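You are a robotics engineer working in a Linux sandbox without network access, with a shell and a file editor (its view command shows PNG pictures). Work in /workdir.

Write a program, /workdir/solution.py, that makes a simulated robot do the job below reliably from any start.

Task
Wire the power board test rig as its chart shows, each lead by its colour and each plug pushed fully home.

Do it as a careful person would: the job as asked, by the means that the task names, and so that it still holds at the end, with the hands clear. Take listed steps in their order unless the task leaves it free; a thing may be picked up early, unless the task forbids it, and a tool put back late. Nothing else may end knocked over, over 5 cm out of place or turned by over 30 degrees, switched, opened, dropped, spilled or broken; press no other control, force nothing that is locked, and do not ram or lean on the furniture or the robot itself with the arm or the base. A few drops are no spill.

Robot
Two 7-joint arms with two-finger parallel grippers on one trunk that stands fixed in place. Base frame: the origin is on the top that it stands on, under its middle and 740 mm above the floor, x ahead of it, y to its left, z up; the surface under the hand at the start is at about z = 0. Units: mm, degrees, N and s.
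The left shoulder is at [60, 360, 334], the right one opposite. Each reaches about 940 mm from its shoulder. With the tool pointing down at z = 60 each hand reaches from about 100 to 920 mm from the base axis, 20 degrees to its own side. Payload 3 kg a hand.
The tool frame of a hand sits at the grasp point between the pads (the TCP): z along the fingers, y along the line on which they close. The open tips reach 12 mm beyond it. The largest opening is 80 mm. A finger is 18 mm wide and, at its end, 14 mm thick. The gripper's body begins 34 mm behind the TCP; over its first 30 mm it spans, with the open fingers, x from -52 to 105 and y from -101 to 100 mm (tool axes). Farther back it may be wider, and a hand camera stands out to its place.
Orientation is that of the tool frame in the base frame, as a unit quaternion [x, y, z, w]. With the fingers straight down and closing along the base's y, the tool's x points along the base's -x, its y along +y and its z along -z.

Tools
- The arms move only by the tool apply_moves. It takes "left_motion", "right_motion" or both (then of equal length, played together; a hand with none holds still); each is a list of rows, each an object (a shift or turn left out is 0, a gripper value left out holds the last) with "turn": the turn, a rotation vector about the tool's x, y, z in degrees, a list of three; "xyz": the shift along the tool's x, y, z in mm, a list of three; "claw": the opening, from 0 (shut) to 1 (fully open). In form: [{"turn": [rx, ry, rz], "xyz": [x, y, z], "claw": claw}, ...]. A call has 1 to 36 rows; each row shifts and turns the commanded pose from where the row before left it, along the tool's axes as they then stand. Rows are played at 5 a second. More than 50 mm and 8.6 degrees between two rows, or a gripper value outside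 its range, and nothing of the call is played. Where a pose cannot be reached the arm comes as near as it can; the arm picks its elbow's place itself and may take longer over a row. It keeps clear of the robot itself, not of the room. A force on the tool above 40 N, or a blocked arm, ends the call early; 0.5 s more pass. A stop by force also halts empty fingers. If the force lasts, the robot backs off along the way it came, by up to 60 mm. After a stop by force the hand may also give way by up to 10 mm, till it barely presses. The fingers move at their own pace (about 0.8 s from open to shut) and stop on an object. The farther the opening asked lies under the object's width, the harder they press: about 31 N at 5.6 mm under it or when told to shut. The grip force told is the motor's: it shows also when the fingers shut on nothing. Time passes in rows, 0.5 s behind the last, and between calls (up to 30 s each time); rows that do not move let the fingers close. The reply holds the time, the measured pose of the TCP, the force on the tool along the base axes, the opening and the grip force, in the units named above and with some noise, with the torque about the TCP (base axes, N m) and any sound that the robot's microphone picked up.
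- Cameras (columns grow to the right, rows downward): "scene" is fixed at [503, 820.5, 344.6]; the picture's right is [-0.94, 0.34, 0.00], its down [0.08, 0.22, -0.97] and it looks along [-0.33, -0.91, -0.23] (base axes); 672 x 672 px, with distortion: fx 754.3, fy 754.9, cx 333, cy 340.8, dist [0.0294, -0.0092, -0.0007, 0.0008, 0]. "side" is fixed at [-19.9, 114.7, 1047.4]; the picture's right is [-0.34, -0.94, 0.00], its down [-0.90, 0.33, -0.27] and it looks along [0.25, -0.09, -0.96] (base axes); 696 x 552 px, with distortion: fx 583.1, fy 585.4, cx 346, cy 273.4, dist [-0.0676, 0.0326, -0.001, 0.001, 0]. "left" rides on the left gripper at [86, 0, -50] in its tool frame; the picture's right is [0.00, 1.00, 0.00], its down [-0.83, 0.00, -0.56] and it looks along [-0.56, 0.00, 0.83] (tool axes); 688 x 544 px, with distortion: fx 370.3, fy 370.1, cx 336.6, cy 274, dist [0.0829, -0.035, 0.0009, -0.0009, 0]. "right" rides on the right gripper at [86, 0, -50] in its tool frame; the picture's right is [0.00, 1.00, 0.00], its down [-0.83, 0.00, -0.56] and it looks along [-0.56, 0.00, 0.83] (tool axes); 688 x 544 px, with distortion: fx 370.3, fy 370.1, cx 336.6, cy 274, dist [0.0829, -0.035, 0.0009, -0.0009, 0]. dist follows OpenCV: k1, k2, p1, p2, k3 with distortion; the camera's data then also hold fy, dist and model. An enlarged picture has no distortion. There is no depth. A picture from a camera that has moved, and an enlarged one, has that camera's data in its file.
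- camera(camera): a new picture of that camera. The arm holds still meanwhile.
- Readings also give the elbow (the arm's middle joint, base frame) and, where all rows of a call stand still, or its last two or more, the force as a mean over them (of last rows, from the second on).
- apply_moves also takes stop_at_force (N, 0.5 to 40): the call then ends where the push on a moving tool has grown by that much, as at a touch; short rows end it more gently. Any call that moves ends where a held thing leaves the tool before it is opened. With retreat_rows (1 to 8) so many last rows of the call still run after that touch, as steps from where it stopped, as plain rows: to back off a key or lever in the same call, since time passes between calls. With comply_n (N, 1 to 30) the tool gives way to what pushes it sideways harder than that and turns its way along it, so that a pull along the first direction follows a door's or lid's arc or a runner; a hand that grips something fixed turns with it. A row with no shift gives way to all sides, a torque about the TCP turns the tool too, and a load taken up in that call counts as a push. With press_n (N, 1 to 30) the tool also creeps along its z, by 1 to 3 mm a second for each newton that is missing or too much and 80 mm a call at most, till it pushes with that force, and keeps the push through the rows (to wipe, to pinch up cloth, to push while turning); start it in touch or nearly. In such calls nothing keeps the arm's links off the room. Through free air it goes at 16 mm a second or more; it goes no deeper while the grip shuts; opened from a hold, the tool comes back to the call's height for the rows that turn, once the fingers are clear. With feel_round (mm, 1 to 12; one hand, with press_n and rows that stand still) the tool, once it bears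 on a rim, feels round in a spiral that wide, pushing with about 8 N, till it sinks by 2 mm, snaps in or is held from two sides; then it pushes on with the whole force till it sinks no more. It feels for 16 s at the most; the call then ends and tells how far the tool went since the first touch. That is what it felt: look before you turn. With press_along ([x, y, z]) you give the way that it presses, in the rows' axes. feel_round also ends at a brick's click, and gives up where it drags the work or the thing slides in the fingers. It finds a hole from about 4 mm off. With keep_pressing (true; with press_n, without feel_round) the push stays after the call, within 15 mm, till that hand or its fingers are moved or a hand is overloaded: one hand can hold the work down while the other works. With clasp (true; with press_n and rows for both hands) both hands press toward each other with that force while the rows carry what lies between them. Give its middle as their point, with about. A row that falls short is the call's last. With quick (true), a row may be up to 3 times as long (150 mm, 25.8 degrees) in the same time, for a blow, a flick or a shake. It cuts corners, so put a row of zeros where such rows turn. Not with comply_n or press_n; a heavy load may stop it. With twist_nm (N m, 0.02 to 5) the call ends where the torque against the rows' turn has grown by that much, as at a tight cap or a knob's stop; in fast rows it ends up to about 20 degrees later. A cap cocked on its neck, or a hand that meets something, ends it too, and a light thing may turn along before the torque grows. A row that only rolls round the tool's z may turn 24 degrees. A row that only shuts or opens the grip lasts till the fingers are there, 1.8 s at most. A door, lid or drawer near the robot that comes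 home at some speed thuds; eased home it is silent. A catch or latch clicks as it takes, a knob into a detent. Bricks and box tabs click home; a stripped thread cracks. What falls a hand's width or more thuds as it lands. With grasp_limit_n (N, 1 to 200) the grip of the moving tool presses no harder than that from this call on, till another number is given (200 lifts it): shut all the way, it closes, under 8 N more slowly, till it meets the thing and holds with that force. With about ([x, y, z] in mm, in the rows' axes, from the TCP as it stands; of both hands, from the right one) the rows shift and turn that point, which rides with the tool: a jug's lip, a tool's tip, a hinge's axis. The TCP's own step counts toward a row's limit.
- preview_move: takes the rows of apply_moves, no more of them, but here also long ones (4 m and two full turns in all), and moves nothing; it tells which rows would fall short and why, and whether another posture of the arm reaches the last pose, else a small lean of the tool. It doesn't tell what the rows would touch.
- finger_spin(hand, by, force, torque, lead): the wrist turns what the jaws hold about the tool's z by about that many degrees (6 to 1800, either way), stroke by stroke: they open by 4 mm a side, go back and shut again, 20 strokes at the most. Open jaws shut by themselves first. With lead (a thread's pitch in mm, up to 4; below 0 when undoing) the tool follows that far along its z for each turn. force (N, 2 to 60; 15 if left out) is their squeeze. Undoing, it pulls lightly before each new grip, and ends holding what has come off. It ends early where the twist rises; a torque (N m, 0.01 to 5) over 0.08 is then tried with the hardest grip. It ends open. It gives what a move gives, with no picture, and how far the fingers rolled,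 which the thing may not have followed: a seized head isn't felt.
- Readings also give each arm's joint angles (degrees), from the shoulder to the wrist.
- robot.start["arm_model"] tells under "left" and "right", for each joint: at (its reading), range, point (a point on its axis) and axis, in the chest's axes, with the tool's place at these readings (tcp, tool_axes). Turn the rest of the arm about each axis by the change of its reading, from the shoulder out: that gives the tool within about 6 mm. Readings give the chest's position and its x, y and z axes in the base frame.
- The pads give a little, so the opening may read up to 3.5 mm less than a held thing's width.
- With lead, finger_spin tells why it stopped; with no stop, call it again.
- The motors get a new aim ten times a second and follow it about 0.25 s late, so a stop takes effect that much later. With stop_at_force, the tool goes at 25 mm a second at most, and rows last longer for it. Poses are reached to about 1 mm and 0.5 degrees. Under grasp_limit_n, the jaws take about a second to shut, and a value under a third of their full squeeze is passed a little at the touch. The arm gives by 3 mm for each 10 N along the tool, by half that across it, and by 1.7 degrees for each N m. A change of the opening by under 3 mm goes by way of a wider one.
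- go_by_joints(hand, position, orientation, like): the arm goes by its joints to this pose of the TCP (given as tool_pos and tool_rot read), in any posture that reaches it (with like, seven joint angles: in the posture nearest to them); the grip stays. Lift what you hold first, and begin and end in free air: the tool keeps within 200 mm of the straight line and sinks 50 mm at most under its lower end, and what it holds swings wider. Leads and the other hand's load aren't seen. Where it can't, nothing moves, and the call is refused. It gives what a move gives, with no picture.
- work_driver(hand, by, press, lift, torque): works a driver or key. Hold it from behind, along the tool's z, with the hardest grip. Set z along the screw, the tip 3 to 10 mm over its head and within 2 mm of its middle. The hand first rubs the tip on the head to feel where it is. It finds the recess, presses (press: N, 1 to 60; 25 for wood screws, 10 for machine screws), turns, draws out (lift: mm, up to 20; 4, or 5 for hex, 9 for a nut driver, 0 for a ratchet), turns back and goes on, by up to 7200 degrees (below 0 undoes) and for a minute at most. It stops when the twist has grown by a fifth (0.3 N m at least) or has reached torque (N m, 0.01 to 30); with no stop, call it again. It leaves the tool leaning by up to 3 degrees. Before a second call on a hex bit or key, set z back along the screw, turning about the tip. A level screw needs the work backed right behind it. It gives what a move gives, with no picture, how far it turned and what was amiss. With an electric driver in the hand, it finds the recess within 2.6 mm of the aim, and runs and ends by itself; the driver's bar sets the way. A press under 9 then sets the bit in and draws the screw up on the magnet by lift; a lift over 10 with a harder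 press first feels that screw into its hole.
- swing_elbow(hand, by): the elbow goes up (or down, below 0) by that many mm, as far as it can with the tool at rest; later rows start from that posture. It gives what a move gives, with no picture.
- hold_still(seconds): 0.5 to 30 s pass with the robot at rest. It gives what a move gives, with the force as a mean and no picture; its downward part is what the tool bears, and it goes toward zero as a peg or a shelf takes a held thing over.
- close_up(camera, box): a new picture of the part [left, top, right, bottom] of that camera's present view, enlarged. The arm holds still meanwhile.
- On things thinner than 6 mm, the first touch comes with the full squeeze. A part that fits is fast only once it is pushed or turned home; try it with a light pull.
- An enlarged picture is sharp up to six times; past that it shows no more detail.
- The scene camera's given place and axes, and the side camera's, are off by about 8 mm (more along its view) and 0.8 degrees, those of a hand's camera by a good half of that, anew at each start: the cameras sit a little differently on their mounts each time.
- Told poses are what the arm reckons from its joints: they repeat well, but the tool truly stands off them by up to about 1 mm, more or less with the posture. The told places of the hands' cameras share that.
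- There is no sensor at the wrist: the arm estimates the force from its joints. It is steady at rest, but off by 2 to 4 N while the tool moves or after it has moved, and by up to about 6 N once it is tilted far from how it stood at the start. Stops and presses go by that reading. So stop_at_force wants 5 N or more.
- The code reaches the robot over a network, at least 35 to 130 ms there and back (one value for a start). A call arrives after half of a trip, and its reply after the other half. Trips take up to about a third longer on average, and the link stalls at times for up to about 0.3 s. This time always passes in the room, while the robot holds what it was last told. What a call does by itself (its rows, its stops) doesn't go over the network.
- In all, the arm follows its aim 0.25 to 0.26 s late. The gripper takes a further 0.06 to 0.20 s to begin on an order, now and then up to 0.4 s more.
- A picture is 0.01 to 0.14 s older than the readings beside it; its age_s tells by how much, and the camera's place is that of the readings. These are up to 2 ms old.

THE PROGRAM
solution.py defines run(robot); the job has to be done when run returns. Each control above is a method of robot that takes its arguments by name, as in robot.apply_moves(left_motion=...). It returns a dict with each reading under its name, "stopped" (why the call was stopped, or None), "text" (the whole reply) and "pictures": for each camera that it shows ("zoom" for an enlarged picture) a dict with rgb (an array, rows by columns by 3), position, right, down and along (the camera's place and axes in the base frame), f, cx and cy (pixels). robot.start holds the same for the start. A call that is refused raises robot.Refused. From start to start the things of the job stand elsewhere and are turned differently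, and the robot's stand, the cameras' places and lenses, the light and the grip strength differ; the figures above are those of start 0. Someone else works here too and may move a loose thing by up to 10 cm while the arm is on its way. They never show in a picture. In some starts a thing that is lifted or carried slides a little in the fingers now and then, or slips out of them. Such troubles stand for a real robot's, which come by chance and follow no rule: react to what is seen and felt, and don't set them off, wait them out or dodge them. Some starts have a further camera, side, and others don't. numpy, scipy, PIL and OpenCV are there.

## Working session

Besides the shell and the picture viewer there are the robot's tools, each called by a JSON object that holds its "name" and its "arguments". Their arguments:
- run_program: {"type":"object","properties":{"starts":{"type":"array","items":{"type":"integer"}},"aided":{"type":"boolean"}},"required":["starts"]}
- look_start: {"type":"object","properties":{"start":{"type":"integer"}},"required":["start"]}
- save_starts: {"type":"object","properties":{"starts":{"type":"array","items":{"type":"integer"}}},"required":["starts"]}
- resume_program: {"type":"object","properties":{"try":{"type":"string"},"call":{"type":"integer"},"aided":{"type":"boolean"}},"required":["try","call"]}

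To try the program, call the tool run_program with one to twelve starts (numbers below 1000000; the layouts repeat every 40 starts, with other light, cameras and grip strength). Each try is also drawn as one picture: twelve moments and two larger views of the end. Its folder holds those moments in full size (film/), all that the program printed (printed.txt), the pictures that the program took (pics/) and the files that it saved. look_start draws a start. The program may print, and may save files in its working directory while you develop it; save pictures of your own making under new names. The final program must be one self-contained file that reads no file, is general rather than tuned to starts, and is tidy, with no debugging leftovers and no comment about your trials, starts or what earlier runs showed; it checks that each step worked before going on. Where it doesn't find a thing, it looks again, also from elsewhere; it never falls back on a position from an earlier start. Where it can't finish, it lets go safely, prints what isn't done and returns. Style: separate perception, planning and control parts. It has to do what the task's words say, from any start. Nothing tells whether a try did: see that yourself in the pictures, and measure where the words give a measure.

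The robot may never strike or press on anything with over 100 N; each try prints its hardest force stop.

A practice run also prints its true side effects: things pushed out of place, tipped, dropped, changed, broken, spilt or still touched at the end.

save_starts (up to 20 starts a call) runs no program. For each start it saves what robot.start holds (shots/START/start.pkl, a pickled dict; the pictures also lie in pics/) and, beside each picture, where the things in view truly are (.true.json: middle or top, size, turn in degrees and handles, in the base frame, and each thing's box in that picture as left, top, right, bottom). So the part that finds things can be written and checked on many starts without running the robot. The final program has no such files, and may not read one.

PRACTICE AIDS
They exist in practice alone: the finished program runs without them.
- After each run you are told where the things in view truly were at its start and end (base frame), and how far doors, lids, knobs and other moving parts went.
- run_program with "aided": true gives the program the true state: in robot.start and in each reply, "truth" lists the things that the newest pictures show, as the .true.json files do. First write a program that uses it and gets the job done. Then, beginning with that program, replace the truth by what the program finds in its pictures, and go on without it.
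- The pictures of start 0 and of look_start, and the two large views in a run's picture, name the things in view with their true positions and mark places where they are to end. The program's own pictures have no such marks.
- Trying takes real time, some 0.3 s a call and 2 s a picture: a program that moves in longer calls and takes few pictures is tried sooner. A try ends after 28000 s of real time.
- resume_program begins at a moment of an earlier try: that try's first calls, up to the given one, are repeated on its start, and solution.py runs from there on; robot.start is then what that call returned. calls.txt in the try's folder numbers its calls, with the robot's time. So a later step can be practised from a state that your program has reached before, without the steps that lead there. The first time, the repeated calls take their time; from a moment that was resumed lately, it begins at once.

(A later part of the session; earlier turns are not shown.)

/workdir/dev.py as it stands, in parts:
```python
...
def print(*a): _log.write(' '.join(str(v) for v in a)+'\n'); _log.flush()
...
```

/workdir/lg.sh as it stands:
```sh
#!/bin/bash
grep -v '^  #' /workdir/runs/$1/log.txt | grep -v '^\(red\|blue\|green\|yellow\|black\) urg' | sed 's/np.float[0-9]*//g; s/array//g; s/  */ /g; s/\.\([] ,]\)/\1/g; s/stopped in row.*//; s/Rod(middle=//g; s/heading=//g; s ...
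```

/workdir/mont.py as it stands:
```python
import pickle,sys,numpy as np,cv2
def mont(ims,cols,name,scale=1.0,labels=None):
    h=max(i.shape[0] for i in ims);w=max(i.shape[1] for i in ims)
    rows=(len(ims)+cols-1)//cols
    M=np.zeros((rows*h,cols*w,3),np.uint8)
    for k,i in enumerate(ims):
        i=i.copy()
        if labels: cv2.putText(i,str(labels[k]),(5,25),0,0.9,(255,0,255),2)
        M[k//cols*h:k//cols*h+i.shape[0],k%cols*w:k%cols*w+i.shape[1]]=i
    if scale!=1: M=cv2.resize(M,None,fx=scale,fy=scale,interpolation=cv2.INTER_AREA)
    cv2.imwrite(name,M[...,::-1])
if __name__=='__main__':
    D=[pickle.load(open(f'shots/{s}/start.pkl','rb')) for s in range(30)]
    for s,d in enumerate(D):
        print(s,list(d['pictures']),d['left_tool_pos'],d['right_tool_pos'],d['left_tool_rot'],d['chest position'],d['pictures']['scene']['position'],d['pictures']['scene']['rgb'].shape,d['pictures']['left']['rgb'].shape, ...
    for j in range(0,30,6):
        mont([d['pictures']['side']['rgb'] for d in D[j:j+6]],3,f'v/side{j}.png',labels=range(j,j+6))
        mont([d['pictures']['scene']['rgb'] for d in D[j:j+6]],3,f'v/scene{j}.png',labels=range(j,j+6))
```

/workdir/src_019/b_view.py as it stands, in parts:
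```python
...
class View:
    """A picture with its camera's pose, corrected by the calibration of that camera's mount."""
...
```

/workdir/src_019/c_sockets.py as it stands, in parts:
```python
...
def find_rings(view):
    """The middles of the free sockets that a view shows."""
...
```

```bash
cd /workdir && cat load.py vw.py; cat > t8.py <<'E'
from load import *
import pickle,glob
for s in (5,19):
    for n in (5,7,9,11):
        o=pickle.load(open(f'runs/024_start{s}/p{n}.pkl','rb')); v=View(o['pictures']['left'])
        r=find_rings(v); print(s,n,len(r),r[:,:2].round().astype(int).tolist())
E
python3 t8.py; rm -f v/a.png; python3 vw.py runs/024_start5 2 p5 p7 p9 p11
```

```text
import glob,pickle,time,sys
for f in sorted(glob.glob('/workdir/src/[a-z]_*.py')): exec(compile(open(f).read(),f,'exec'))
np.set_printoptions(precision=2, suppress=True, linewidth=190)
def load_arms(s=0):
    st=pickle.load(open(f'/workdir/shots/{s}/start.pkl','rb'))
    return {h:Arm(h,st) for h in HANDS}
SY=np.array([232.3,188.2,110,65.8,-5.3,-43.4,-81.4,-119.5,-190.5,-234.6])
def mksock(x,dy): return np.c_[np.full(10,x),SY+dy,np.full(10,42.3)]
def why(room,arm,q,in_transit=False):
    q=np.atleast_2d(q); c,r=arm.spheres(q); wanted=np.full(len(r),30.0); wanted[HAND]=20 if in_transit else 6
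    nm=['up']*5+['elb']*2+['fore']*6+['wr']*7+['body']*27+['box']*4+['cam']*2+['fing']*8
    T={}
    f=((room.furniture_distance(c,in_transit)-r)/wanted)[0]; T['furn:'+nm[f.argmin()]]=f.min()
    g=((trunk_distance(c)-r)[0]-6)/24; T['trunk:'+nm[g.argmin()]]=g.min()
    for o in room.arms.values():
        g=((o.base_distance(c)-r)[0]-6)/24
        if o is arm: g[:FOREARM.start]=9
        T[('own' if o is arm else 'other')+'base:'+nm[g.argmin()]]=g.min()
        if o is not arm:
            oc,orr=o.spheres(room.resting[o.name]); g=(sphere_gaps(c,r,oc[0],orr)[0]-16)/24; T['otherarm:'+nm[g.argmin()]]=g.min()
    T['self']=(room.robot_gaps(arm,c,r).min()-6)/24+1e-6
    m=np.minimum(q-arm.limits[:,0],arm.limits[:,1]-q)[0]/10; T['j%d'%(m.argmin()+1)]=m.min()
    k=min(T,key=T.get); return '%s %.2f'%(k,T[k])
def why_key(room,arm,key,in_transit=False):
    q=arm.postures(key[:3],attitude(key))
    if not len(q): return 'noIK'
    return why(room,arm,q[room.safety(arm,q,in_transit).argmax()],in_transit)
def parked_room():
    arms=load_arms(); room=Room(arms)
    for h in HANDS:
        k=key_at([490,330*HANDS[h],540],180,0); room.resting[h]=arms[h].solve(arms[h].reference,k[:3],attitude(k),steps=20)[0][0]
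    return room
def walk(room,arm,q,route):
    q=np.atleast_2d(q)
    for n,(a,b) in enumerate(zip(route[:-1],route[1:])):
        for key in trace([a,b],35,9):
            q,e=arm.solve(q,key[:3],attitude(key),steps=3)
            if room.safety(arm,q)[0]<SAFE or e[0]>1.6: return f'leg {n}/{len(route)-1} key {key.round()} q {q[0].round()} {why(room,arm,q)} e {e[0]:.1f}'
    return 'ok'
import sys,pickle,cv2,numpy as np
from mont import mont
d=sys.argv[1]; cols=int(sys.argv[2]); ims=[]
for n in sys.argv[3:]:
    if n.endswith('.png'): ims.append(cv2.imread(f'{d}/{n}')[...,::-1])
    else: ims.append(list(pickle.load(open(f'{d}/{n}.pkl','rb'))['pictures'].values())[0]['rgb'])
mont(ims,cols,'v/a.png',labels=sys.argv[3:])
5 5 9 [[315, 6], [315, -72], [315, 118], [315, 45], [315, -190], [315, 288], [315, 243], [315, 163], [315, -144]]
5 7 9 [[315, -72], [315, 6], [315, -33], [315, -189], [315, 45], [315, 117], [315, -144], [315, 287], [315, 242]]
5 9 8 [[315, 8], [315, -70], [314, 119], [314, 47], [315, -31], [315, -187], [314, 288], [314, 164]]
5 11 8 [[314, -69], [315, -187], [315, 119], [315, 8], [315, -142], [315, -31], [315, 47], [314, 164]]
19 5 7 [[308, -46], [307, -120], [307, -83], [308, 59], [308, 219], [307, -189], [308, 102]]
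19 7 8 [[305, -119], [305, -45], [305, -82], [305, 61], [305, -8], [304, -231], [305, 221], [304, -188]]
19 9 7 [[308, 57], [308, -86], [308, -12], [308, -234], [309, 216], [308, 99], [308, -191]]
19 11 7 [[308, -120], [308, -46], [308, -83], [308, 60], [308, -9], [308, -189], [309, 220]]
```

View /workdir/v/a.png

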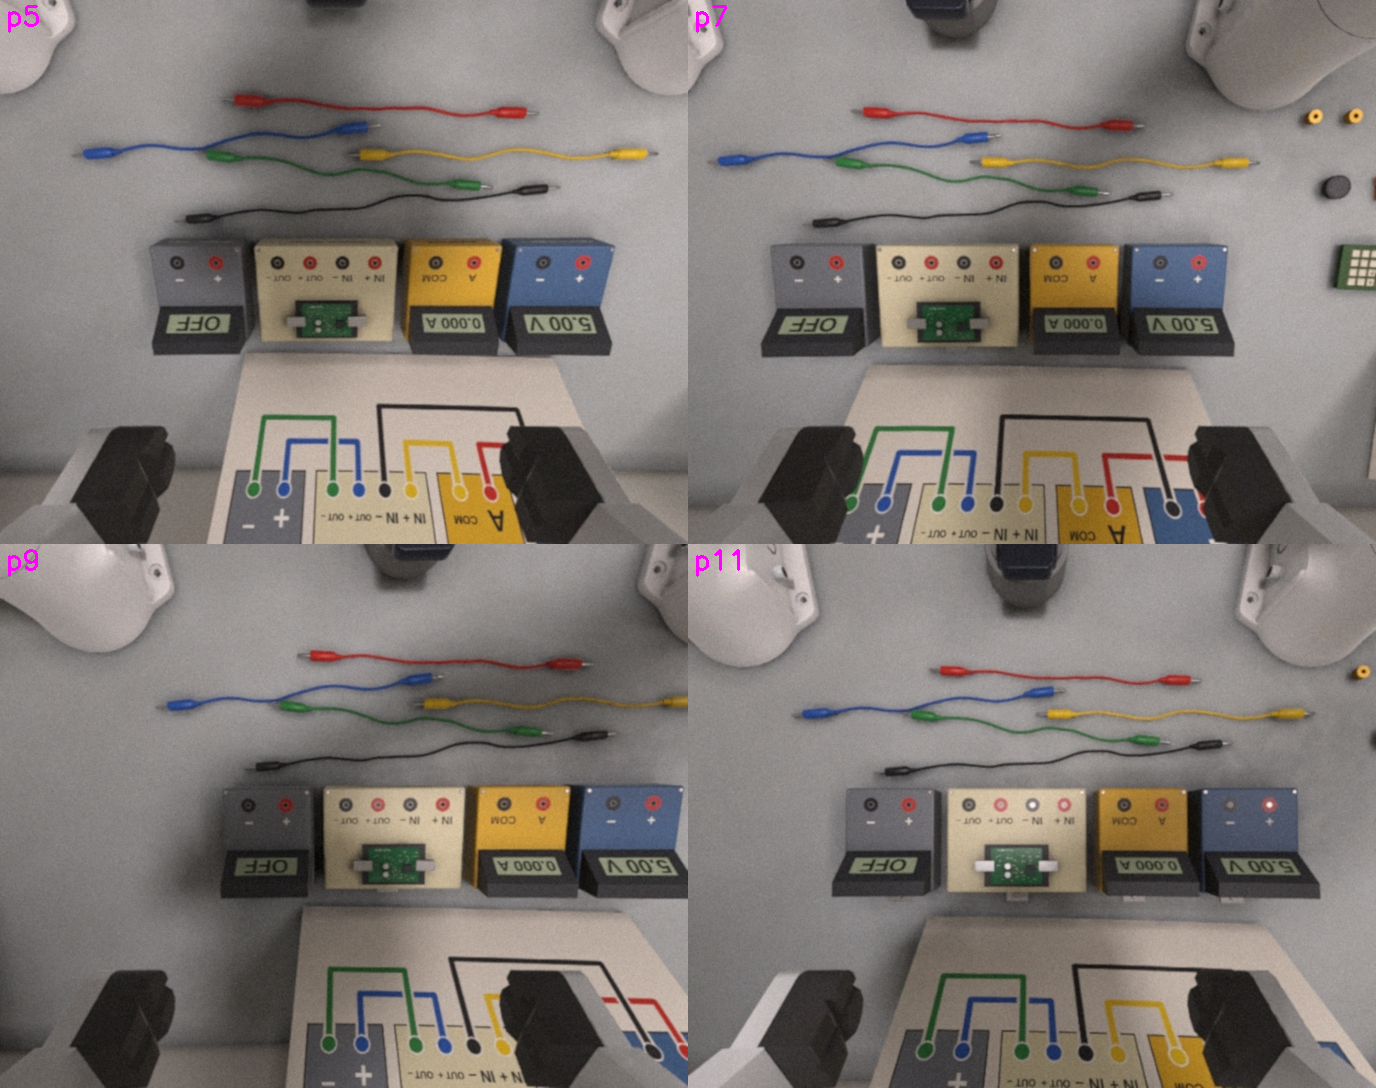

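```bash
cd /workdir && ./lg.sh 024_start4 150 | grep -v '^fit\|^slid\|^rod\|^collar' | head -120
```

```text
CHECKPOINT 25 [] t 28.3 cpu 4
DO 34 black plug right m 0.96/0.69 plug [225 200] s 1 at [ 217 179 13 -110 0] to [ 240 138 71 -180 -10]
insert [-2.2 1.4 -5.2] True
push [ 0.5 0.9 -1.3] 11.0 False
CHECKPOINT 58 [1] t 91.9 cpu 5
DO 68 black plug left m 0.96/0.74 plug [ 242 -206] s 5 at [ 246 -184 13 80 0] to [238 -93 71 180 -10]
insert [-0.1 -0.8 0.6] False
push [ 0.5 -0.2 -5.1] 10.8 True
CHECKPOINT 92 [1, 5] t 162.2 cpu 7
DO 102 green plug left m 0.88/0.69 plug [244 64] s 7 at [ 236 43 13 -110 0] to [ 237 -169 71 -180 -10]
SETBACK 109 plug_in>pick_up the green plug is not where it was seen
CHECKPOINT 109 [1, 5] t 191.9 cpu 8
DO 119 green drag left m 0.69/0.69 plug [ 200 -254] s None at [ 208 -166 12 260 0] to [ 250 -131 18 260 0]
CHECKPOINT 131 [1, 5] t 236.3 cpu 10
DO 145 blue drag left m 0.48/0.48 plug [ 192 -328] s None at [ 188 -252 14 55 15] to [ 213 -110 20 55 15]
CHECKPOINT 157 [1, 5] t 294.8 cpu 12
DO 175 blue plug right m 0.91/0.27 plug [136 54] s 6 at [160 50 15 -10 10] to [ 239 -131 79 -180 -10]
SETBACK 189 plug_in>carry the right hand was 
CHECKPOINT 189 [1, 5] t 366.9 cpu 15
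DO 201 blue plug left m 0.69/0.74 plug [ 191 -200] s 8 at [ 199 -179 13 70 0] to [ 237 -240 71 180 -10]
insert [-0.5 -0.4 0.6] False
push [ 0.4 -0.1 -5.5] 10.8 True
CHECKPOINT 226 [1, 5, 8] t 447.6 cpu 16
DO 236 blue plug right m 0.89/0.58 plug [159 -52] s 6 at [173 -68 15 -50 -10] to [ 239 -131 72 -180 -20]
HEARD 259 pop
SETBACK 260 plug_in>stand_upright the right hand fell short of its aim
CHECKPOINT 260 [1, 5, 8] t 517.6 cpu 18
DO 271 blue drag left m 0.96/0.96 plug [175 -58] s None at [177 -72 12 100 0] to [ 183 -101 18 100 0]
CHECKPOINT 281 [1, 5, 8] t 558.4 cpu 19
DO 291 blue plug right m 0.78/0.41 plug [179 -82] s 6 at [ 179 -103 15 -90 -10] to [ 239 -131 72 -180 -20]
insert [ 0.6 0.3 -5 ] True
push [ 0.6 0.5 -0.6] 10.6 False
CHECKPOINT 316 [1, 5, 6, 8] t 634.9 cpu 21
DO 326 yellow drag left m 0.66/0.66 plug [ 105 -147] s None at [ 108 -131 14 -100 -15] to [ 159 -150 20 -100 -15]
CHECKPOINT 339 [1, 5, 6, 8] t 681.8 cpu 23
DO 353 yellow plug right m 0.62/0.73 plug [156 159] s 3 at [156 136 13 -90 0] to [ 239 16 71 -180 -10]
insert [-0.7 1.3 -0.8] False
push [ 0.6 0.6 -3.8] 11.0 True
CHECKPOINT 378 [1, 3, 5, 6, 8] t 767.3 cpu 24
DO 388 yellow plug left m 0.90/0.74 plug [ 176 -177] s 4 at [ 184 -155 13 70 0] to [238 -55 71 180 -10]
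insert [-1.2 -0.4 -4.1] True
push [ 0.7 -0.3 -0.2] 10.6 False
CHECKPOINT 413 [1, 3, 4, 5, 6, 8] t 842.3 cpu 26
DO 424 red drag right m 0.35/0.35 plug [ 45 110] s None at [48 98 14 65 15] to [185 148 20 65 15]
CHECKPOINT 437 [1, 3, 4, 5, 6, 8] t 893.4 cpu 29
DO 451 red plug left m 0.51/0.29 plug [ 81 -143] s 2 at [ 88 -123 15 70 -10] to [241 60 72 180 -20]
insert [-0.3 -0.6 -7.1] True
push [ 0.5 -0.8 -0.4] 10.6 False
CHECKPOINT 476 [1, 2, 3, 4, 5, 6, 8] t 994.4 cpu 32
DO 486 red plug right m 0.95/0.77 plug [186 198] s 0 at [186 175 13 -90 0] to [ 240 182 71 -180 -10]
insert [-2.2 2.6 -6.9] True
push [ 0.5 1.1 -0.1] 10.6 False
CHECKPOINT 511 [0, 1, 2, 3, 4, 5, 6, 8] t 1073.4 cpu 34
DO 521 green rake right m 0.66/0.66 plug [242 104] s None at [260 90 13 180 0] to [202 90 13 180 0]
SETBACK 530 rake the fingers came down on something
CHECKPOINT 530 [0, 1, 2, 3, 4, 5, 6, 8] t 1106.8 cpu 36
DO 556 green rake left m 0.39/0.39 plug [ 235 -216] s None at [ 257 -202 13 180 0] to [ 207 -202 13 180 0]
SETBACK 566 rake the left hand was 
CHECKPOINT 566 [0, 1, 2, 3, 4, 5, 6, 8] t 1173.9 cpu 41
DO 576 green rake left m 0.68/0.68 plug [ 202 -215] s None at [ 225 -201 13 180 0] to [ 204 -201 13 180 0]
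CHECKPOINT 587 [0, 1, 2, 3, 4, 5, 6, 8] t 1215.5 cpu 45
DO 597 green plug left m 0.75/0.27 plug [240 104] s 7 at [240 83 15 -90 -10] to [ 239 -169 72 -180 -20]
noroom [238 78 15 -90 -10] [ 2 -6 66 168 60 10 100]
noroom [238 78 15 -90 -10] [ 2 -6 66 168 60 10 100]
noroom [238 76 13 -90 0] [ 2 -6 66 168 60 10 100]
noroom [238 75 15 -90 10] [ 2 -6 66 168 60 10 100]
noroom [238 78 15 -90 -10] [ 2 -6 66 168 60 10 100]
SETBACK 604 plug_in>pick_up>roomy_grasp the left hand has too little room there
CHECKPOINT 604 [0, 1, 2, 3, 4, 5, 6, 8] t 1245.6 cpu 46
DO 631 green plug left m 0.06/0.28 plug [ 180 -215] s 9 at [ 188 -193 15 70 10] to [ 238 -284 79 180 -10]
SETBACK 651 plug_in>carry the left hand fell short of its aim
CHECKPOINT 651 [0, 1, 2, 3, 4, 5, 6, 8] t 1340.1 cpu 53
DO 662 green drag left m 0.62/0.62 plug [ 205 -216] s None at [ 125 -149 14 310 -15] to [180 -54 20 310 -15]
CHECKPOINT 674 [0, 1, 2, 3, 4, 5, 6, 8] t 1390.7 cpu 54
DO 687 green drag left m 0.56/0.56 plug [202 -34] s None at [152 -78 12 310 0] to [ 192 -147 18 310 0]
CHECKPOINT 699 [0, 1, 2, 3, 4, 5, 6, 8] t 1445.3 cpu 57
DO 713 green drag left m 0.53/0.53 plug [ 265 -215] s None at [ 180 -138 12 130 0] to [ 125 -138 18 130 0]
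CHECKPOINT 723 [0, 1, 2, 3, 4, 5, 6, 8] t 1495.1 cpu 59
DO 735 green drag left m 0.70/0.70 plug [ 218 -202] s None at [ 131 -138 12 300 0] to [186 -42 18 300 0]
SETBACK 747 drag the left hand was 
CHECKPOINT 747 [0, 1, 2, 3, 4, 5, 6, 8] t 1546.8 cpu 61
DO 761 green plug left m 0.68/0.68 plug [203 -43] s 7 at [189 -26 13 130 0] to [ 237 -169 71 180 -10]
insert [-2.7 0.4 -6 ] True
push [ 0.4 -0.2 -0.3] 10.6 False
CHECKPOINT 785 [0, 1, 2, 3, 4, 5, 6, 7, 8] t 1637.7 cpu 63
DO 812 green unplug left m -0.10/0.00 plug [ 307 -169] s 7 at [ 307 -169 70 180 -6] to [179 -90 50 180 -6]
HEARD 818 pop
SETBACK 824 look_from>travel_to the left arm has no safe posture at [ 156 -150 259 180 10]
push [ 0.9 -0 0.1] 0.0 False
CHECKPOINT 833 [0, 1, 2, 3, 4, 5, 6, 8] t 1732.7 cpu 67
DO 843 green rake left m 0.75/0.75 plug [ 217 -148] s None at [ 250 -137 15 180 10] to [ 205 -137 15 180 10]
CHECKPOINT 855 [0, 1, 2, 3, 4, 5, 6, 8] t 1773.7 cpu 69
DO 865 green plug left m 0.66/0.32 plug [ 245 -262] s 7 at [ 267 -266 13 -10 0] to [ 237 -169 71 180 -10]
insert [ 0.4 -0.4 3.5] True
push [ 0.6 -0.3 -1.1] 10.8 False
CHECKPOINT 890 [0, 1, 2, 3, 4, 5, 6, 7, 8] t 1849.8 cpu 71
DO 900 green rake left m 0.65/0.65 plug [ 209 -133] s None at [ 227 -145 13 180 0] to [ 191 -145 13 180 0]
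CHECKPOINT 911 [0, 1, 2, 3, 4, 5, 6, 7, 8] t 1887.1 cpu 72
DO 921 green rake left m 0.59/0.59 plug [ 180 -136] s None at [ 198 -150 13 180 0] to [ 177 -150 13 180 0]
CHECKPOINT 932 [0, 1, 2, 3, 4, 5, 6, 7, 8] t 1924.5 cpu 73
DO 942 green drag left m 0.73/0.73 plug [ 162 -139] s None at [ 162 -153 12 90 0] to [ 157 -123 18 90 0]
CHECKPOINT 952 [0, 1, 2, 3, 4, 5, 6, 7, 8] t 1964.2 cpu 75
DO 962 green drag left m 0.73/0.73 plug [ 163 -110] s None at [ 160 -124 12 80 0] to [ 190 -124 18 80 0]
CHECKPOINT 972 [0, 1, 2, 3, 4, 5, 6, 7, 8] t 2006.1 cpu 76
DO 983 green rake left m 0.67/0.67 plug [ 199 -117] s None at [ 217 -129 13 180 0] to [ 191 -129 13 180 0]
CHECKPOINT 994 [0, 1, 2, 3, 4, 5, 6, 7, 8] t 2046.4 cpu 77
DO 1004 green drag left m 0.73/0.73 plug [ 176 -119] s None at [ 170 -171 12 90 0] to [ 185 -145 18 90 0]
CHECKPOINT 1014 [0, 1, 2, 3, 4, 5, 6, 7, 8] t 2085.5 cpu 79
DO 1024 green drag left m 0.77/0.77 plug [201 -98] s None at [ 194 -110 12 60 0] to [ 189 -140 18 60 0]
CHECKPOINT 1034 [0, 1, 2, 3, 4, 5, 6, 7, 8] t 2127.4 cpu 80
DO 1062 green drag right m -0.27/-0.27 plug [ 198 -128] s None at [ 195 -140 14 215 -15] to [ 189 -111 20 215 -15]
CHECKPOINT 1073 [0, 1, 2, 3, 4, 5, 6, 7, 8] t 2198.2 cpu 84
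DO 1083 green rake left m 0.86/0.86 plug [196 -98] s None at [ 214 -110 13 180 0] to [ 189 -110 13 180 0]
CHECKPOINT 1094 [0, 1, 2, 3, 4, 5, 6, 7, 8] t 2238.6 cpu 86
DO 1104 green rake left m 0.89/0.89 plug [ 178 -103] s None at [ 195 -117 13 180 0] to [ 172 -117 13 180 0]
CHECKPOINT 1115 [0, 1, 2, 3, 4, 5, 6, 7, 8] t 2277.0 cpu 87
DO 1141 green drag right m 0.15/0.15 plug [ 165 -105] s None at [ 161 -162 15 300 -30] to [ 190 -152 21 300 -30]
noroom [ 167 -165 22 292 -30] [-45 24 112 170 -54 58 -3]
noroom [ 166 -165 22 300 -30] [-45 24 112 170 -54 58 -3]
SETBACK 1150 drag>roomy_grasp the right hand has too little room there
```

```bash
cd /workdir && ./lg.sh 024_start10 150 | grep -v '^fit\|^slid\|^rod\|^collar\|^CHECK\|^push\|^noroom' | head -120
```

```text
DO 34 black plug left m 0.71/0.72 plug [ 301 -302] s 5 at [ 301 -280 13 90 0] to [ 287 -143 71 180 -10]
insert [-0.4 -0 -2.6] True
DO 69 black plug right m 0.97/0.76 plug [305 147] s 1 at [ 301 125 13 -100 0] to [ 289 88 71 -180 -10]
insert [-0.3 0.5 -0.8] False
DO 103 green plug right m 0.74/0.18 plug [265 -22] s 7 at [265 -43 15 -90 -10] to [ 289 -219 72 -180 -20]
SETBACK 121 plug_in>carry the right hand was 
DO 132 green drag left m 0.70/0.70 plug [ 258 -344] s None at [ 255 -278 12 90 0] to [ 295 -208 18 90 0]
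STOP 142 
SETBACK 142 drag>take_hold>make_sure_of_hold the fingers stand 11.5 mm apart, which is not what they should hold
DO 152 green drag left m 0.66/0.66 plug [ 255 -342] s None at [ 252 -249 12 260 0] to [ 292 -179 18 260 0]
STOP 163 
DO 177 green drag left m 0.70/0.70 plug [ 254 -342] s None at [ 254 -328 12 55 0] to [ 268 -250 18 55 0]
DO 200 green plug right m 0.87/0.60 plug [242 12] s 7 at [258 -1 15 -40 -10] to [ 289 -219 72 -180 -20]
SETBACK 218 plug_in>carry the right hand was 
DO 229 green plug left m 0.66/0.77 plug [ 270 -277] s 7 at [ 274 -255 13 80 0] to [ 287 -219 71 180 -10]
insert [-0.1 -0.7 1.4] False
DO 264 green plug left m 0.85/0.64 plug [259 -5] s 9 at [266 -26 13 -70 0] to [ 286 -334 71 180 -10]
insert [ 1.4 -0.7 5.8] True
DO 301 yellow plug left m 0.95/0.75 plug [ 240 -211] s 4 at [ 240 -189 13 90 0] to [ 288 -105 71 180 -10]
insert [ 0.5 -0.2 1.3] False
DO 341 yellow plug right m 0.95/0.74 plug [242 99] s 3 at [250 78 13 -70 0] to [ 288 -34 71 -180 -10]
insert [-2.2 1.8 -4.7] False
DO 375 red plug right m 0.88/0.62 plug [181 100] s 0 at [185 79 15 -80 -10] to [ 291 132 72 -180 -20]
insert [ 0.1 0.7 -5.7] True
DO 409 red plug left m 0.85/0.73 plug [187 -40] s 2 at [201 -23 13 50 0] to [289 10 71 180 -10]
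SETBACK 412 plug_in>pick_up>look_closely>travel>call>call go_by_joints was refused: it found no way there; nothing moved
DO 421 red drag left m 0.90/0.90 plug [187 -40] s None at [218 0 12 60 0] to [240 -19 18 60 0]
DO 442 red plug left m 0.83/0.75 plug [205 -63] s 2 at [216 -44 13 60 0] to [289 10 71 180 -10]
insert [-0.4 -0.1 -2.8] True
DO 476 blue drag right m 0.51/0.51 plug [ 205 -319] s None at [ 190 -229 15 270 -45] to [215 -86 21 270 -45]
DO 500 blue plug left m 0.93/0.73 plug [ 228 -179] s 8 at [ 228 -156 13 90 0] to [ 286 -290 71 180 -10]
insert [-0.4 0.4 0.7] False
HEARD 536 pop
STOP 536 stopped (left hand): the force on the tool passed its limit at 53 N (the readings are from after the
SETBACK 536 look_from>travel_to>travel the left hand was stopped (left hand): the force on the tool passed its limit at 53 N (the readings are from af
DO 540 blue rake left m 0.61/0.61 plug [304 -55] s None at [321 -69 16 180 20] to [246 -69 16 180 20]
DO 563 blue plug right m 0.95/0.75 plug [235 -86] s 6 at [ 242 -106 15 -70 -10] to [ 289 -181 72 -180 -20]
insert [-0.5 -0.2 -7.1] True
DO 683 green unplug left m -0.10/0.00 plug [ 357 -219] s 7 at [ 357 -219 70 180 -6] to [229 90 50 180 -6]
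HEARD 689 pop
STOP 703 stopped (left hand): the force on the tool passed its limit at 64 N (the readings are from after the
SETBACK 703 look_from>travel_to>travel the left hand was stopped (left hand): the force on the tool passed its limit at 64 N (the readings are from af
STOP 704 stopped (left hand): the force on the tool passed its limit at 46 N (the readings are from after the
SETBACK 704 look_from>travel_to>travel the left hand was stopped (left hand): the force on the tool passed its limit at 46 N (the readings are from af
STOP 705 stopped (left hand): the force on the tool passed its limit at 46 N (the readings are from after the
SETBACK 705 look_from>travel_to>travel the left hand was stopped (left hand): the force on the tool passed its limit at 46 N (the readings are from af
SETBACK 705 check>looks_home the socket cannot be looked at
HEARD 717 pop, pop
STOP 717 stopped (left hand): the force on the tool passed its limit at 45 N (the readings are from after the
SETBACK 717 look_from>travel_to>travel the left hand was stopped (left hand): the force on the tool passed its limit at 45 N (the readings are from af
DO 722 green drag right m 0.84/0.84 plug [325 205] s None at [330 192 12 110 0] to [226 155 18 110 0]
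HEARD 723 thud, thud
SETBACK 730 drag>find_hold the green lead is not where it was seen
SETBACK 758 choose no loose plug can be got at
SETBACK 782 choose no loose plug can be got at
SETBACK 806 choose no loose plug can be got at
SETBACK 835 choose no loose plug can be got at
SETBACK 860 choose no loose plug can be got at
DO 884 green drag left m -0.21/-0.21 plug [288 424] s None at [279 424 15 180 -30] to [304 281 21 180 -30]
SETBACK 890 drag>roomy_grasp the left hand has too little room there
SETBACK 916 choose no loose plug can be got at
SETBACK 940 choose no loose plug can be got at
SETBACK 964 choose no loose plug can be got at
SETBACK 988 choose no loose plug can be got at
SETBACK 1012 choose no loose plug can be got at
SETBACK 1037 choose no loose plug can be got at
SETBACK 1061 choose no loose plug can be got at
SETBACK 1086 choose no loose plug can be got at
SETBACK 1110 choose no loose plug can be got at
SETBACK 1134 choose no loose plug can be got at
SETBACK 1158 choose no loose plug can be got at
SETBACK 1182 choose no loose plug can be got at
Not done: the red plug of socket 1 from the left is not seen to be home; the red plug of socket 3 from the left is not seen to be home; the yellow plu
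```

```bash
cd /workdir && ./lg.sh 024_start20 150 | grep -v '^fit\|^slid\|^rod\|^collar\|^CHECK\|^push\|^noroom' | head -120
```

```text
DO 34 black rake right m 0.84/0.84 plug [310 234] s None at [328 220 13 180 0] to [300 220 13 180 0]
DO 56 green plug right m 0.94/0.72 plug [279 50] s 7 at [279 28 13 -90 0] to [ 289 -119 71 -180 -10]
insert [0.5 0.3 0.1] False
DO 90 green plug left m 0.51/0.78 plug [ 286 -276] s 9 at [ 271 -259 13 130 0] to [ 289 -234 71 180 -10]
insert [ 0.8 -0.4 -4.7] True
DO 124 blue plug left m 0.62/0.71 plug [ 326 -364] s 8 at [ 319 -343 13 110 0] to [ 289 -190 71 180 -10]
insert [-0.9 -0.1 -1 ] False
DO 160 blue plug right m 0.92/0.77 plug [237 -26] s 6 at [245 -47 13 -70 0] to [ 288 -81 71 -180 -10]
insert [-0.2 -0.3 -4.3] True
DO 194 yellow plug left m 0.93/0.71 plug [ 177 -164] s 4 at [ 185 -143 13 70 0] to [288 -5 71 180 -10]
insert [-2.2 -0.9 -6.5] True
DO 228 yellow plug right m 0.93/0.75 plug [283 167] s 3 at [ 275 145 13 -110 0] to [ 288 66 71 -180 -10]
insert [-0.2 0.1 -3.8] True
DO 262 red plug right m 0.89/0.54 plug [ 99 214] s 0 at [103 190 15 -80 10] to [ 290 232 79 -180 -10]
insert [ 0.1 0 -1.2] True
DO 297 red plug left m 0.94/0.75 plug [185 69] s 2 at [200 86 13 50 0] to [288 110 71 180 -10]
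insert [-3 0.6 -6.4] True
DO 333 black drag right m 0.75/0.75 plug [280 232] s None at [290 179 12 100 0] to [248 143 18 100 0]
SETBACK 345 drag the right hand was 
HEARD 357 pop, pop
STOP 357 stopped (right hand): the force on the tool passed its limit at 47 N (the readings are from after th
SETBACK 357 look_from>travel_to>travel the right hand was stopped (right hand): the force on the tool passed its limit at 47 N (the readings are from 
HEARD 359 thud
DO 378 black plug right m 0.16/0.78 plug [246 205] s 1 at [250 183 13 -80 0] to [ 288 188 71 -180 -10]
insert [0.1 0.1 0.2] False
DO 412 black drag left m 0.71/0.71 plug [ 302 -105] s None at [300 -58 12 100 0] to [220 -57 18 100 0]
DO 434 black plug left m 0.95/0.76 plug [ 225 -108] s 5 at [225 -85 13 90 0] to [288 -43 71 180 -10]
insert [-0.1 0.2 -0.9] False
DO 553 red unplug left m -0.10/0.00 plug [358 110] s 2 at [358 110 71 180 -6] to [ 229 -180 50 180 -6]
SETBACK 557 unplug>make_sure_of_hold the fingers stand 0.0 mm apart, which is not what they should hold
SETBACK 595 choose no loose plug can be got at
SETBACK 619 choose no loose plug can be got at
SETBACK 643 choose no loose plug can be got at
SETBACK 668 choose no loose plug can be got at
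SETBACK 693 choose no loose plug can be got at
SETBACK 718 choose no loose plug can be got at
SETBACK 742 choose no loose plug can be got at
SETBACK 766 choose no loose plug can be got at
SETBACK 791 choose no loose plug can be got at
SETBACK 815 choose no loose plug can be got at
SETBACK 840 choose no loose plug can be got at
SETBACK 865 choose no loose plug can be got at
SETBACK 890 choose no loose plug can be got at
SETBACK 915 choose no loose plug can be got at
SETBACK 939 choose no loose plug can be got at
SETBACK 964 choose no loose plug can be got at
SETBACK 988 choose no loose plug can be got at
SETBACK 1012 choose no loose plug can be got at
SETBACK 1037 choose no loose plug can be got at
SETBACK 1062 choose no loose plug can be got at
SETBACK 1087 choose no loose plug can be got at
SETBACK 1112 choose no loose plug can be got at
SETBACK 1137 choose no loose plug can be got at
SETBACK 1162 choose no loose plug can be got at
SETBACK 1187 choose no loose plug can be got at
Not done: the red plug of socket 1 from the left is not in; the red plug of socket 3 from the left is not in; the yellow plug of socket 4 from the lef
```

```bash
cd /workdir && ./lg.sh 024_start15 150 | grep -v '^fit\|^slid\|^rod\|^collar\|^CHECK\|^push\|^noroom' | head -120
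```

```text
DO 34 black plug right m 0.60/0.76 plug [271 167] s 1 at [275 145 13 -80 0] to [ 289 88 71 -180 -10]
insert [-1.4 0.6 -5.2] True
DO 68 green plug left m 0.95/0.64 plug [ 306 -342] s 9 at [ 302 -320 13 100 0] to [ 287 -334 71 180 -10]
insert [-0.1 -0.5 -0.7] False
DO 104 green plug right m 0.75/0.52 plug [ 259 -121] s 7 at [ 266 -141 15 -70 -10] to [ 289 -219 72 -180 -20]
insert [ 0.3 0.6 -5.8] True
DO 139 red plug right m 0.49/0.75 plug [211 214] s 0 at [ 207 190 15 -100 10] to [ 292 132 79 -180 -10]
SETBACK 152 plug_in>carry there is no way to the socket from here
DO 162 red drag right m 0.87/0.87 plug [210 216] s None at [204 171 12 90 0] to [246 136 18 90 0]
DO 187 red plug right m 0.80/0.77 plug [250 181] s 0 at [ 246 159 13 -100 0] to [ 290 132 71 -180 -10]
insert [-0.2 0.3 -0.5] False
DO 221 red plug left m 0.55/0.76 plug [198 -46] s 2 at [212 -29 13 50 0] to [289 10 71 180 -10]
insert [-0.1 -0.9 -5.5] True
DO 256 yellow plug right m 0.94/0.54 plug [211 47] s 3 at [ 208 27 15 -100 -10] to [ 290 -34 72 -180 -20]
insert [ 3.4 0.7 -7.3] True
DO 290 yellow plug left m 0.82/0.74 plug [ 157 -182] s 4 at [ 176 -171 13 30 0] to [ 288 -105 71 180 -10]
insert [ 0 -0.4 -6.2] True
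DO 325 black rake left m 0.41/0.41 plug [ 315 -270] s None at [ 325 -256 15 180 10] to [ 274 -256 15 180 10]
SETBACK 335 rake the left hand was 
DO 361 blue drag left m 0.33/0.33 plug [ 234 -382] s None at [ 221 -291 12 45 0] to [ 276 -196 18 45 0]
DO 384 blue plug left m 0.80/0.77 plug [ 229 -274] s 8 at [ 244 -257 13 50 0] to [ 287 -290 71 180 -10]
insert [-0.5 -0.3 -0.5] False
DO 419 blue drag left m 0.79/0.79 plug [ 165 -148] s None at [ 238 -210 12 140 0] to [ 289 -191 18 140 0]
DO 439 blue drag left m 0.95/0.95 plug [ 190 -129] s None at [ 200 -138 12 140 0] to [ 223 -119 18 140 0]
STOP 448 
DO 459 blue plug right m 0.90/0.62 plug [ 217 -107] s 6 at [ 230 -123 15 -50 -10] to [ 289 -181 72 -180 -20]
SETBACK 474 plug_in>carry there is no way to the socket from here
DO 486 blue rake left m 0.96/0.96 plug [ 222 -102] s None at [ 254 -114 13 180 0] to [ 229 -114 13 180 0]
DO 507 blue drag left m 0.96/0.96 plug [ 199 -115] s None at [ 208 -125 12 130 0] to [ 231 -106 18 130 0]
STOP 516 
DO 527 blue plug right m 0.94/0.30 plug [ 200 -112] s 6 at [ 214 -128 15 -50 -10] to [ 289 -181 72 -180 -20]
SETBACK 535 plug_in>pick_up>roomy_grasp the right hand has too little room there
DO 547 blue drag left m 0.90/0.90 plug [ 202 -112] s None at [ 230 -150 12 120 0] to [ 253 -131 18 120 0]
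DO 567 blue plug right m 0.91/0.58 plug [231 -92] s 6 at [ 242 -111 13 -60 0] to [ 288 -181 71 -180 -10]
insert [-0.3 0.3 -0.2] False
DO 620 black unplug right m -0.10/0.00 plug [359 88] s 1 at [359 88 71 180 -6] to [229 180 50 180 -6]
HEARD 626 pop
DO 666 black plug right m 0.15/0.75 plug [231 182] s 1 at [254 186 13 10 0] to [ 289 88 71 -180 -10]
insert [-1.5 0.4 -4.7] True
DO 701 black plug left m 0.98/0.76 plug [ 288 -131] s 5 at [ 310 -127 13 10 0] to [ 288 -143 71 180 -10]
SETBACK 726 plug_in>stand_upright>touch_wall the pin did not meet the instrument's front
DO 737 black drag left m 0.83/0.83 plug [ 287 -129] s None at [ 298 -133 14 160 15] to [ 223 -160 20 160 15]
DO 757 black plug left m 0.96/0.77 plug [ 224 -149] s 5 at [ 239 -132 13 50 0] to [ 288 -143 71 180 -10]
insert [-1.3 -0.6 -1.9] True
HEARD 791 pop, thud
DO 882 black unplug left m -0.35/0.00 plug [359 88] s 1 at [359 88 71 180 -6] to [229 90 50 180 -6]
HEARD 887 pop
DO 927 black fetch right m 0.20/-0.13 plug [ 378 -143] s None at [265 39 12 10 0] to [129 88 18 10 0]
DO 951 black drag right m 0.75/0.75 plug [293 -25] s None at [304 -27 14 170 15] to [220 44 20 170 15]
SETBACK 958 drag>find_hold the black lead is not where it was seen
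DO 968 black drag right m 0.88/0.88 plug [310 78] s None at [252 72 12 150 0] to [238 98 18 150 0]
SETBACK 975 drag>find_hold the black lead is not where it was seen
DO 985 black drag right m 0.92/0.92 plug [237 249] s None at [223 251 12 -10 0] to [266 216 18 -10 0]
DO 1007 black plug left m 0.72/0.45 plug [308 79] s 5 at [ 300 59 15 -110 -10] to [ 290 -143 72 -180 -20]
SETBACK 1014 plug_in>pick_up>roomy_grasp the left hand has too little room there
DO 1024 black drag right m 0.86/0.86 plug [305 79] s None at [234 60 12 120 0] to [211 79 18 120 0]
STOP 1036 
SETBACK 1036 drag>take_hold>make_sure_of_hold the fingers stand 8.3 mm apart, which is not what they should hold
DO 1050 black drag left m 0.86/0.86 plug [306 78] s None at [270 31 12 180 0] to [218 50 18 180 0]
DO 1070 black plug right m 0.94/0.72 plug [263 215] s 1 at [246 230 13 140 0] to [289 88 71 180 -10]
insert [-1.2 0.6 -2.2] False
DO 1106 black rake left m 0.94/0.94 plug [264 74] s None at [282 60 13 180 0] to [251 60 13 180 0]
HEARD 1122 thud
DO 1127 black plug left m 0.95/0.76 plug [ 211 -155] s 5 at [ 200 -136 13 120 0] to [ 288 -143 71 180 -10]
insert [-3.6 0.2 -6.4] True
The rig is wired as its chart shows.
```

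```bash
cd /workdir && f(){ awk -v a=$2 -v b=$3 '/^  #/{n=substr($1,2)+0} n>=a&&n<=b' runs/024_start$1/log.txt | sed 's/  */ /g' | cut -c1-200; }; echo 10; f 10 525 540; echo 20; f 20 340 360; ls runs/024_start10 runs/024_start10/film | head -40
```

```text
10
 #525 apply r 1 [490.6, -329.5, 539.9] q [-14 -22 14 110 5 91 -1] F [-0.6, -1.0, 2.0] w 20.3 t 1060.9
 #526 go_by r 0 [490.6, -329.5, 539.9] q [-14 -22 14 110 5 91 -1] F [-0.7, -1.0, 1.8] w 20.3 t 1061.7
 #527 apply l 1 [355.3, -290.4, 66.7] q [58 51 8 82 -2 51 66] F [0.7, 0.4, -1.0] w 19.9 t 1062.6
 #528 apply l 11 {'stop_at_force': 10} [354.3, -289.6, 98.6] q [57 47 9 83 -1 53 65] F [-1.5, -1.0, -5.6] w 19.9 stopped in row 4 (left hand): the force on the tool changed by as much as was asked; th
 #529 apply l 8 {'stop_at_force': 12} [319.7, -290.3, 79.9] q [60 46 9 88 -1 49 68] F [1.5, -0.3, -2.6] w 19.9 t 1067.8
 #530 apply l 10 {'stop_at_force': 10} [319.7, -289.9, 106.4] q [59 44 10 88 -1 52 68] F [-0.7, -1.1, -6.9] w 19.9 stopped in row 3 (left hand): the force on the tool changed by as much as was asked; 
 #531 apply l 8 {'stop_at_force': 12} [285.4, -290.1, 87.4] q [61 44 10 92 -1 47 70] F [0.9, -0.4, -2.2] w 19.9 t 1072.7
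 #532 apply l 10 {'stop_at_force': 10} [285.1, -289.7, 99.3] q [61 43 10 92 0 49 70] F [2.2, 0.3, -6.7] w 19.9 stopped in row 2 (left hand): the force on the tool changed by as much as was asked; the 
 #533 apply l 8 {'stop_at_force': 12} [251.6, -289.9, 78.2] q [59 44 16 94 -7 46 76] F [4.0, 1.1, -4.9] w 19.9 t 1077.4
 #534 apply l 10 {'stop_at_force': 10} [254.2, -288.4, 85.5] q [ 53 44 22 94 -10 47 78] F [3.8, -1.3, -5.3] w 19.9 stopped in row 2 (left hand): the force on the tool changed by as much as was asked; 
 #535 apply l 1 {'stop_at_force': 12} [253.7, -288.7, 79.9] q [ 54 45 21 94 -10 46 78] F [2.2, -0.5, -1.5] w 19.9 t 1079.9
 #536 go_by l 0 [281.4, -247.7, 128.0] q [48 40 22 94 1 60 68] F [0.5, -1.1, -1.8] w 19.9 pop stopped (left hand): the force on the tool passed its limit at 53 N (the readings are from t 1081.1
HEARD 536 pop
STOP 536 stopped (left hand): the force on the tool passed its limit at 53 N (the readings are from after the
SETBACK 536 look_from>travel_to>travel the left hand was stopped (left hand): the force on the tool passed its limit at 53 N (the readings are from after the stop); the commanded pose is now the measu
 #537 go_by l 0 [295.2, 150.2, 290.3] q [ 44 -20 -12 145 14 84 28] F [-0.4, -2.6, -0.7] w 19.9 t 1083.5
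 #538 camera left
 #539 apply l 1 [295.3, 149.8, 290.1] q [ 44 -20 -12 145 14 85 28] F [-0.1, -3.3, -2.3] w 19.9 t 1084.4
 #540 go_by l 0 [489.9, 330.1, 540.1] q [ 32 -24 -22 110 -8 92 12] F [-0.5, 1.0, -1.5] w 19.9 t 1086.2
blue urg 3.00 [([304.0, -55.0], 100)] rake left m 0.61/0.61 plug [304. -55.] s None at [321. -69. 16. 180. 20.] to [246. -69. 16. 180. 20.]
DO 540 blue rake left m 0.61/0.61 plug [304. -55.] s None at [321. -69. 16. 180. 20.] to [246. -69. 16. 180. 20.]
20
 #340 apply r 9 {'stop_at_force': 18.0} [290.6, 179.2, 96.3] q [ 17 42 51 116 -48 45 -182] F [-1.6, 0.1, 3.3] w 16.8 t 696.1
 #341 camera right
rod [291. 178.9 2.2] 100 [1. 0.2 0. ] 0.92
 #342 apply r 10 {'stop_at_force': 14} [290.7, 179.0, 30.2] q [ 22 49 44 114 -54 40 -179] F [-1.0, -0.7, 1.5] w 16.8 t 699.6
 #343 apply r 7 {'stop_at_force': 14} [290.4, 179.2, 12.3] q [ 23 51 43 112 -55 40 -179] F [-0.8, -0.9, 2.8] w 16.8 t 701.6
 #344 apply r 2 {'grasp_limit_n': 200.0} [290.5, 179.3, 12.5] q [ 23 51 43 112 -55 40 -179] F [-0.4, 0.0, 1.9] w 2.3 t 702.8
 #345 apply r 10 {'stop_at_force': 12} [255.0, 145.7, 24.5] q [ 21 45 44 122 -56 37 -174] F [5.2, 4.4, 3.9] w 2.3 stopped in row 10 (right hand): the force on the tool changed by as much as was asked;
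SETBACK 345 drag the right hand was stopped in row 10 (right hand): the force on the tool changed by as much as was asked; the commanded pose now lies on the row's line, as far along as the tool got
CHECKPOINT 345 [0, 2, 3, 4, 6, 7, 8, 9] t 707.1 cpu 19
 #346 apply l 1 [489.8, 329.8, 540.1] q [ 32 -24 -22 111 -8 92 12] F [0.2, -0.7, 1.0] w 19.8 t 707.9
 #347 go_by l 0 [489.8, 329.8, 540.1] q [ 32 -24 -22 111 -8 92 12] F [0.2, -0.9, 0.7] w 19.8 t 708.9
 #348 apply r 1 [254.8, 145.4, 24.1] q [ 21 45 44 122 -56 37 -174] F [-0.7, 1.6, 0.7] w 20.2 t 710.5
 #349 apply r 14 {'stop_at_force': 10} [257.4, 144.0, 127.1] q [ 10 34 59 126 -43 44 -182] F [4.3, 1.5, -1.6] w 21.4 stopped in row 8 (right hand): the force on the tool changed by as much as was aske
 #350 apply r 8 {'stop_at_force': 12} [244.0, 144.3, 106.2] q [ 13 36 56 126 -46 42 -178] F [4.5, 1.3, -3.0] w 21.4 stopped in row 7 (right hand): the force on the tool changed by as much as was asked
 #351 apply r 8 {'stop_at_force': 10} [249.3, 142.4, 120.5] q [ 11 34 58 126 -44 44 -180] F [8.6, 1.9, -2.4] w 21.9 stopped in row 2 (right hand): the force on the tool changed by as much as was asked
 #352 apply r 8 {'stop_at_force': 12} [241.2, 142.1, 101.1] q [ 14 36 55 127 -47 42 -177] F [5.5, 1.3, -1.0] w 21.6 stopped in row 6 (right hand): the force on the tool changed by as much as was asked
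 #353 apply r 9 {'stop_at_force': 10} [247.0, 141.6, 117.3] q [ 11 34 58 127 -44 44 -179] F [7.9, 3.8, -2.5] w 22.1 stopped in row 2 (right hand): the force on the tool changed by as much as was asked
 #354 apply r 8 {'stop_at_force': 12} [239.2, 141.7, 97.6] q [ 14 36 55 127 -48 41 -176] F [5.7, 2.9, 0.5] w 21.9 stopped in row 6 (right hand): the force on the tool changed by as much as was asked; 
 #355 apply r 9 {'stop_at_force': 10} [245.0, 141.7, 114.5] q [ 12 35 57 127 -45 43 -178] F [7.5, 2.5, -1.5] w 22.1 stopped in row 2 (right hand): the force on the tool changed by as much as was asked
 #356 apply r 8 {'stop_at_force': 12} [237.9, 141.9, 94.5] q [ 14 37 54 127 -48 41 -175] F [6.4, 1.8, 0.8] w 21.9 stopped in row 6 (right hand): the force on the tool changed by as much as was asked; 
 #357 go_by r 0 [315.6, 153.4, 182.7] q [ 9 24 55 125 -36 39 -138] F [-3.8, -0.2, 3.9] w 20.2 pop, pop stopped (right hand): the force on the tool passed its limit at 47 N (the readings are fro t 732.
HEARD 357 pop, pop
STOP 357 stopped (right hand): the force on the tool passed its limit at 47 N (the readings are from after th
SETBACK 357 look_from>travel_to>travel the right hand was stopped (right hand): the force on the tool passed its limit at 47 N (the readings are from after the stop); the commanded pose is now the mea
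 #358 go_by r 0 [372.9, 146.5, 290.9] q [ 17 9 42 119 -5 46 -78] F [-1.8, 0.3, 1.2] w 20.2 t 734.2
 #359 go_by r 0 [374.7, -50.4, 272.6] q [ 9 -7 33 132 8 68 -31] F [-2.2, -1.8, 2.0] w 20.2 thud t 736.2
HEARD 359 thud
 #360 go_by r 0 [296.2, -180.3, 290.0] q [ 6 -23 20 146 20 89 16] F [0.5, -0.8, 1.8] w 20.2 t 738.0
runs/024_start10:
c332.pkl
c595.pkl
c601.pkl
c607.pkl
c613.pkl
c619.pkl
c625.pkl
c631.pkl
c637.pkl
c643.pkl
c649.pkl
calls.txt
film
film.png
log.txt
p1000.pkl
p1003.pkl
p1005.pkl
p1008.pkl
p101.pkl
p1010.pkl
p1017.pkl
p1019.pkl
p1024.pkl
p1028.pkl
p1030.pkl
p1033.pkl
p1035.pkl
p1042.pkl
p1044.pkl
p1049.pkl
p1052.pkl
p1054.pkl
p1057.pkl
p1059.pkl
p1066.pkl
p1068.pkl
p107.pkl
p1073.pkl
```

```bash
cd /workdir && cat > snap.py <<'E'
import pickle, numpy as np
def run(robot):
    st=robot.start
    h=min(('left','right'),key=lambda h:st[h+'_tool_pos'][2]); p=np.array(st[h+'_tool_pos']); print(h,p)
    pickle.dump(robot.camera(camera=h),open('h.pkl','wb'))
    for c in ('scene','side'):
        try: o=robot.camera(camera=c)
        except Exception as e: continue
        k=o['pictures'][c]; d=p-np.array(k['position']); z=d@k['along']; u=k['cx']+k['f']*(d@k['right'])/z; v=k['cy']+k['f']*(d@k['down'])/z
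        w=k['f']*170/z
        pickle.dump(robot.close_up(camera=c,box=[int(max(0,u-w)),int(max(0,v-w)),int(u+w),int(v+w*0.7)]),open(c+'.pkl','wb'))
E
cp snap.py solution.py
```

```text
(no output)
```

{"name": "resume_program", "arguments": {"try": "024_start20", "call": 355}}

```text
start 20: the program ran to its end; ended at 728 s after 5 calls; force stops 0; side effects: red test lead is still touched; picture: runs/025_start20/film.png
truly, at the start (base frame, mm): red test lead middle [119.0, 54.0, 2.0]; red banana plug middle [101.0, 205.0, 6.0], turned 2.0 degrees; red banana plug middle [138.0, -97.0, 6.0], turned 2.0 degrees; yellow test lead middle [226.0, -12.0, 2.0]; yellow banana plug middle [270.0, 134.0, 6.0], turned -22.0 degrees; yellow banana plug middle [182.0, -157.0, 6.0], turned -21.0 degrees; black test lead middle [309.0, 19.0, 2.0]; black banana plug middle [309.0, 225.0, 6.0], turned -3.0 degrees; black banana plug middle [309.0, -188.0, 6.0], turned -2.0 degrees; blue test lead middle [265.0, -209.0, 2.0]; blue banana plug middle [225.0, -63.0, 6.0], turned 7.0 degrees; blue banana plug middle [322.0, -350.0, 6.0], turned 19.0 degrees; green test lead middle [277.0, -113.0, 2.0]; green banana plug middle [280.0, 39.0, 6.0], turned -5.0 degrees; green banana plug middle [274.0, -265.0, 6.0], turned -157.0 degrees; wiring chart middle [603.0, 41.0, 133.0], turned -90.0 degrees
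truly, at the end (base frame, mm): red test lead middle [308.0, 159.0, 107.0]; red banana plug middle [357.0, 231.0, 50.0], turned 177.0 degrees; red banana plug middle [357.0, 110.0, 50.0], turned 13.0 degrees; yellow test lead middle [362.0, 66.0, 89.0]; yellow banana plug middle [358.0, 66.0, 49.0], turned -145.0 degrees; yellow banana plug middle [358.0, -5.0, 49.0], turned -2.0 degrees; black test lead middle [295.0, -4.0, 2.0]; black banana plug middle [248.0, 196.0, 6.0], turned 6.0 degrees; black banana plug middle [309.0, -206.0, 6.0], turned -13.0 degrees; blue test lead middle [378.0, -138.0, 123.0]; blue banana plug middle [358.0, -81.0, 49.0], turned -180.0 degrees; blue banana plug middle [358.0, -190.0, 49.0], turned -1.0 degrees; green test lead middle [386.0, -184.0, 99.0]; green banana plug middle [358.0, -119.0, 49.0], turned -179.0 degrees; green banana plug middle [358.0, -234.0, 49.0], turned -45.0 degrees; brass thumb nut middle [192.0, 365.0, 6.0], turned -90.0 degrees
right [244.9 141.7 114.4]
```

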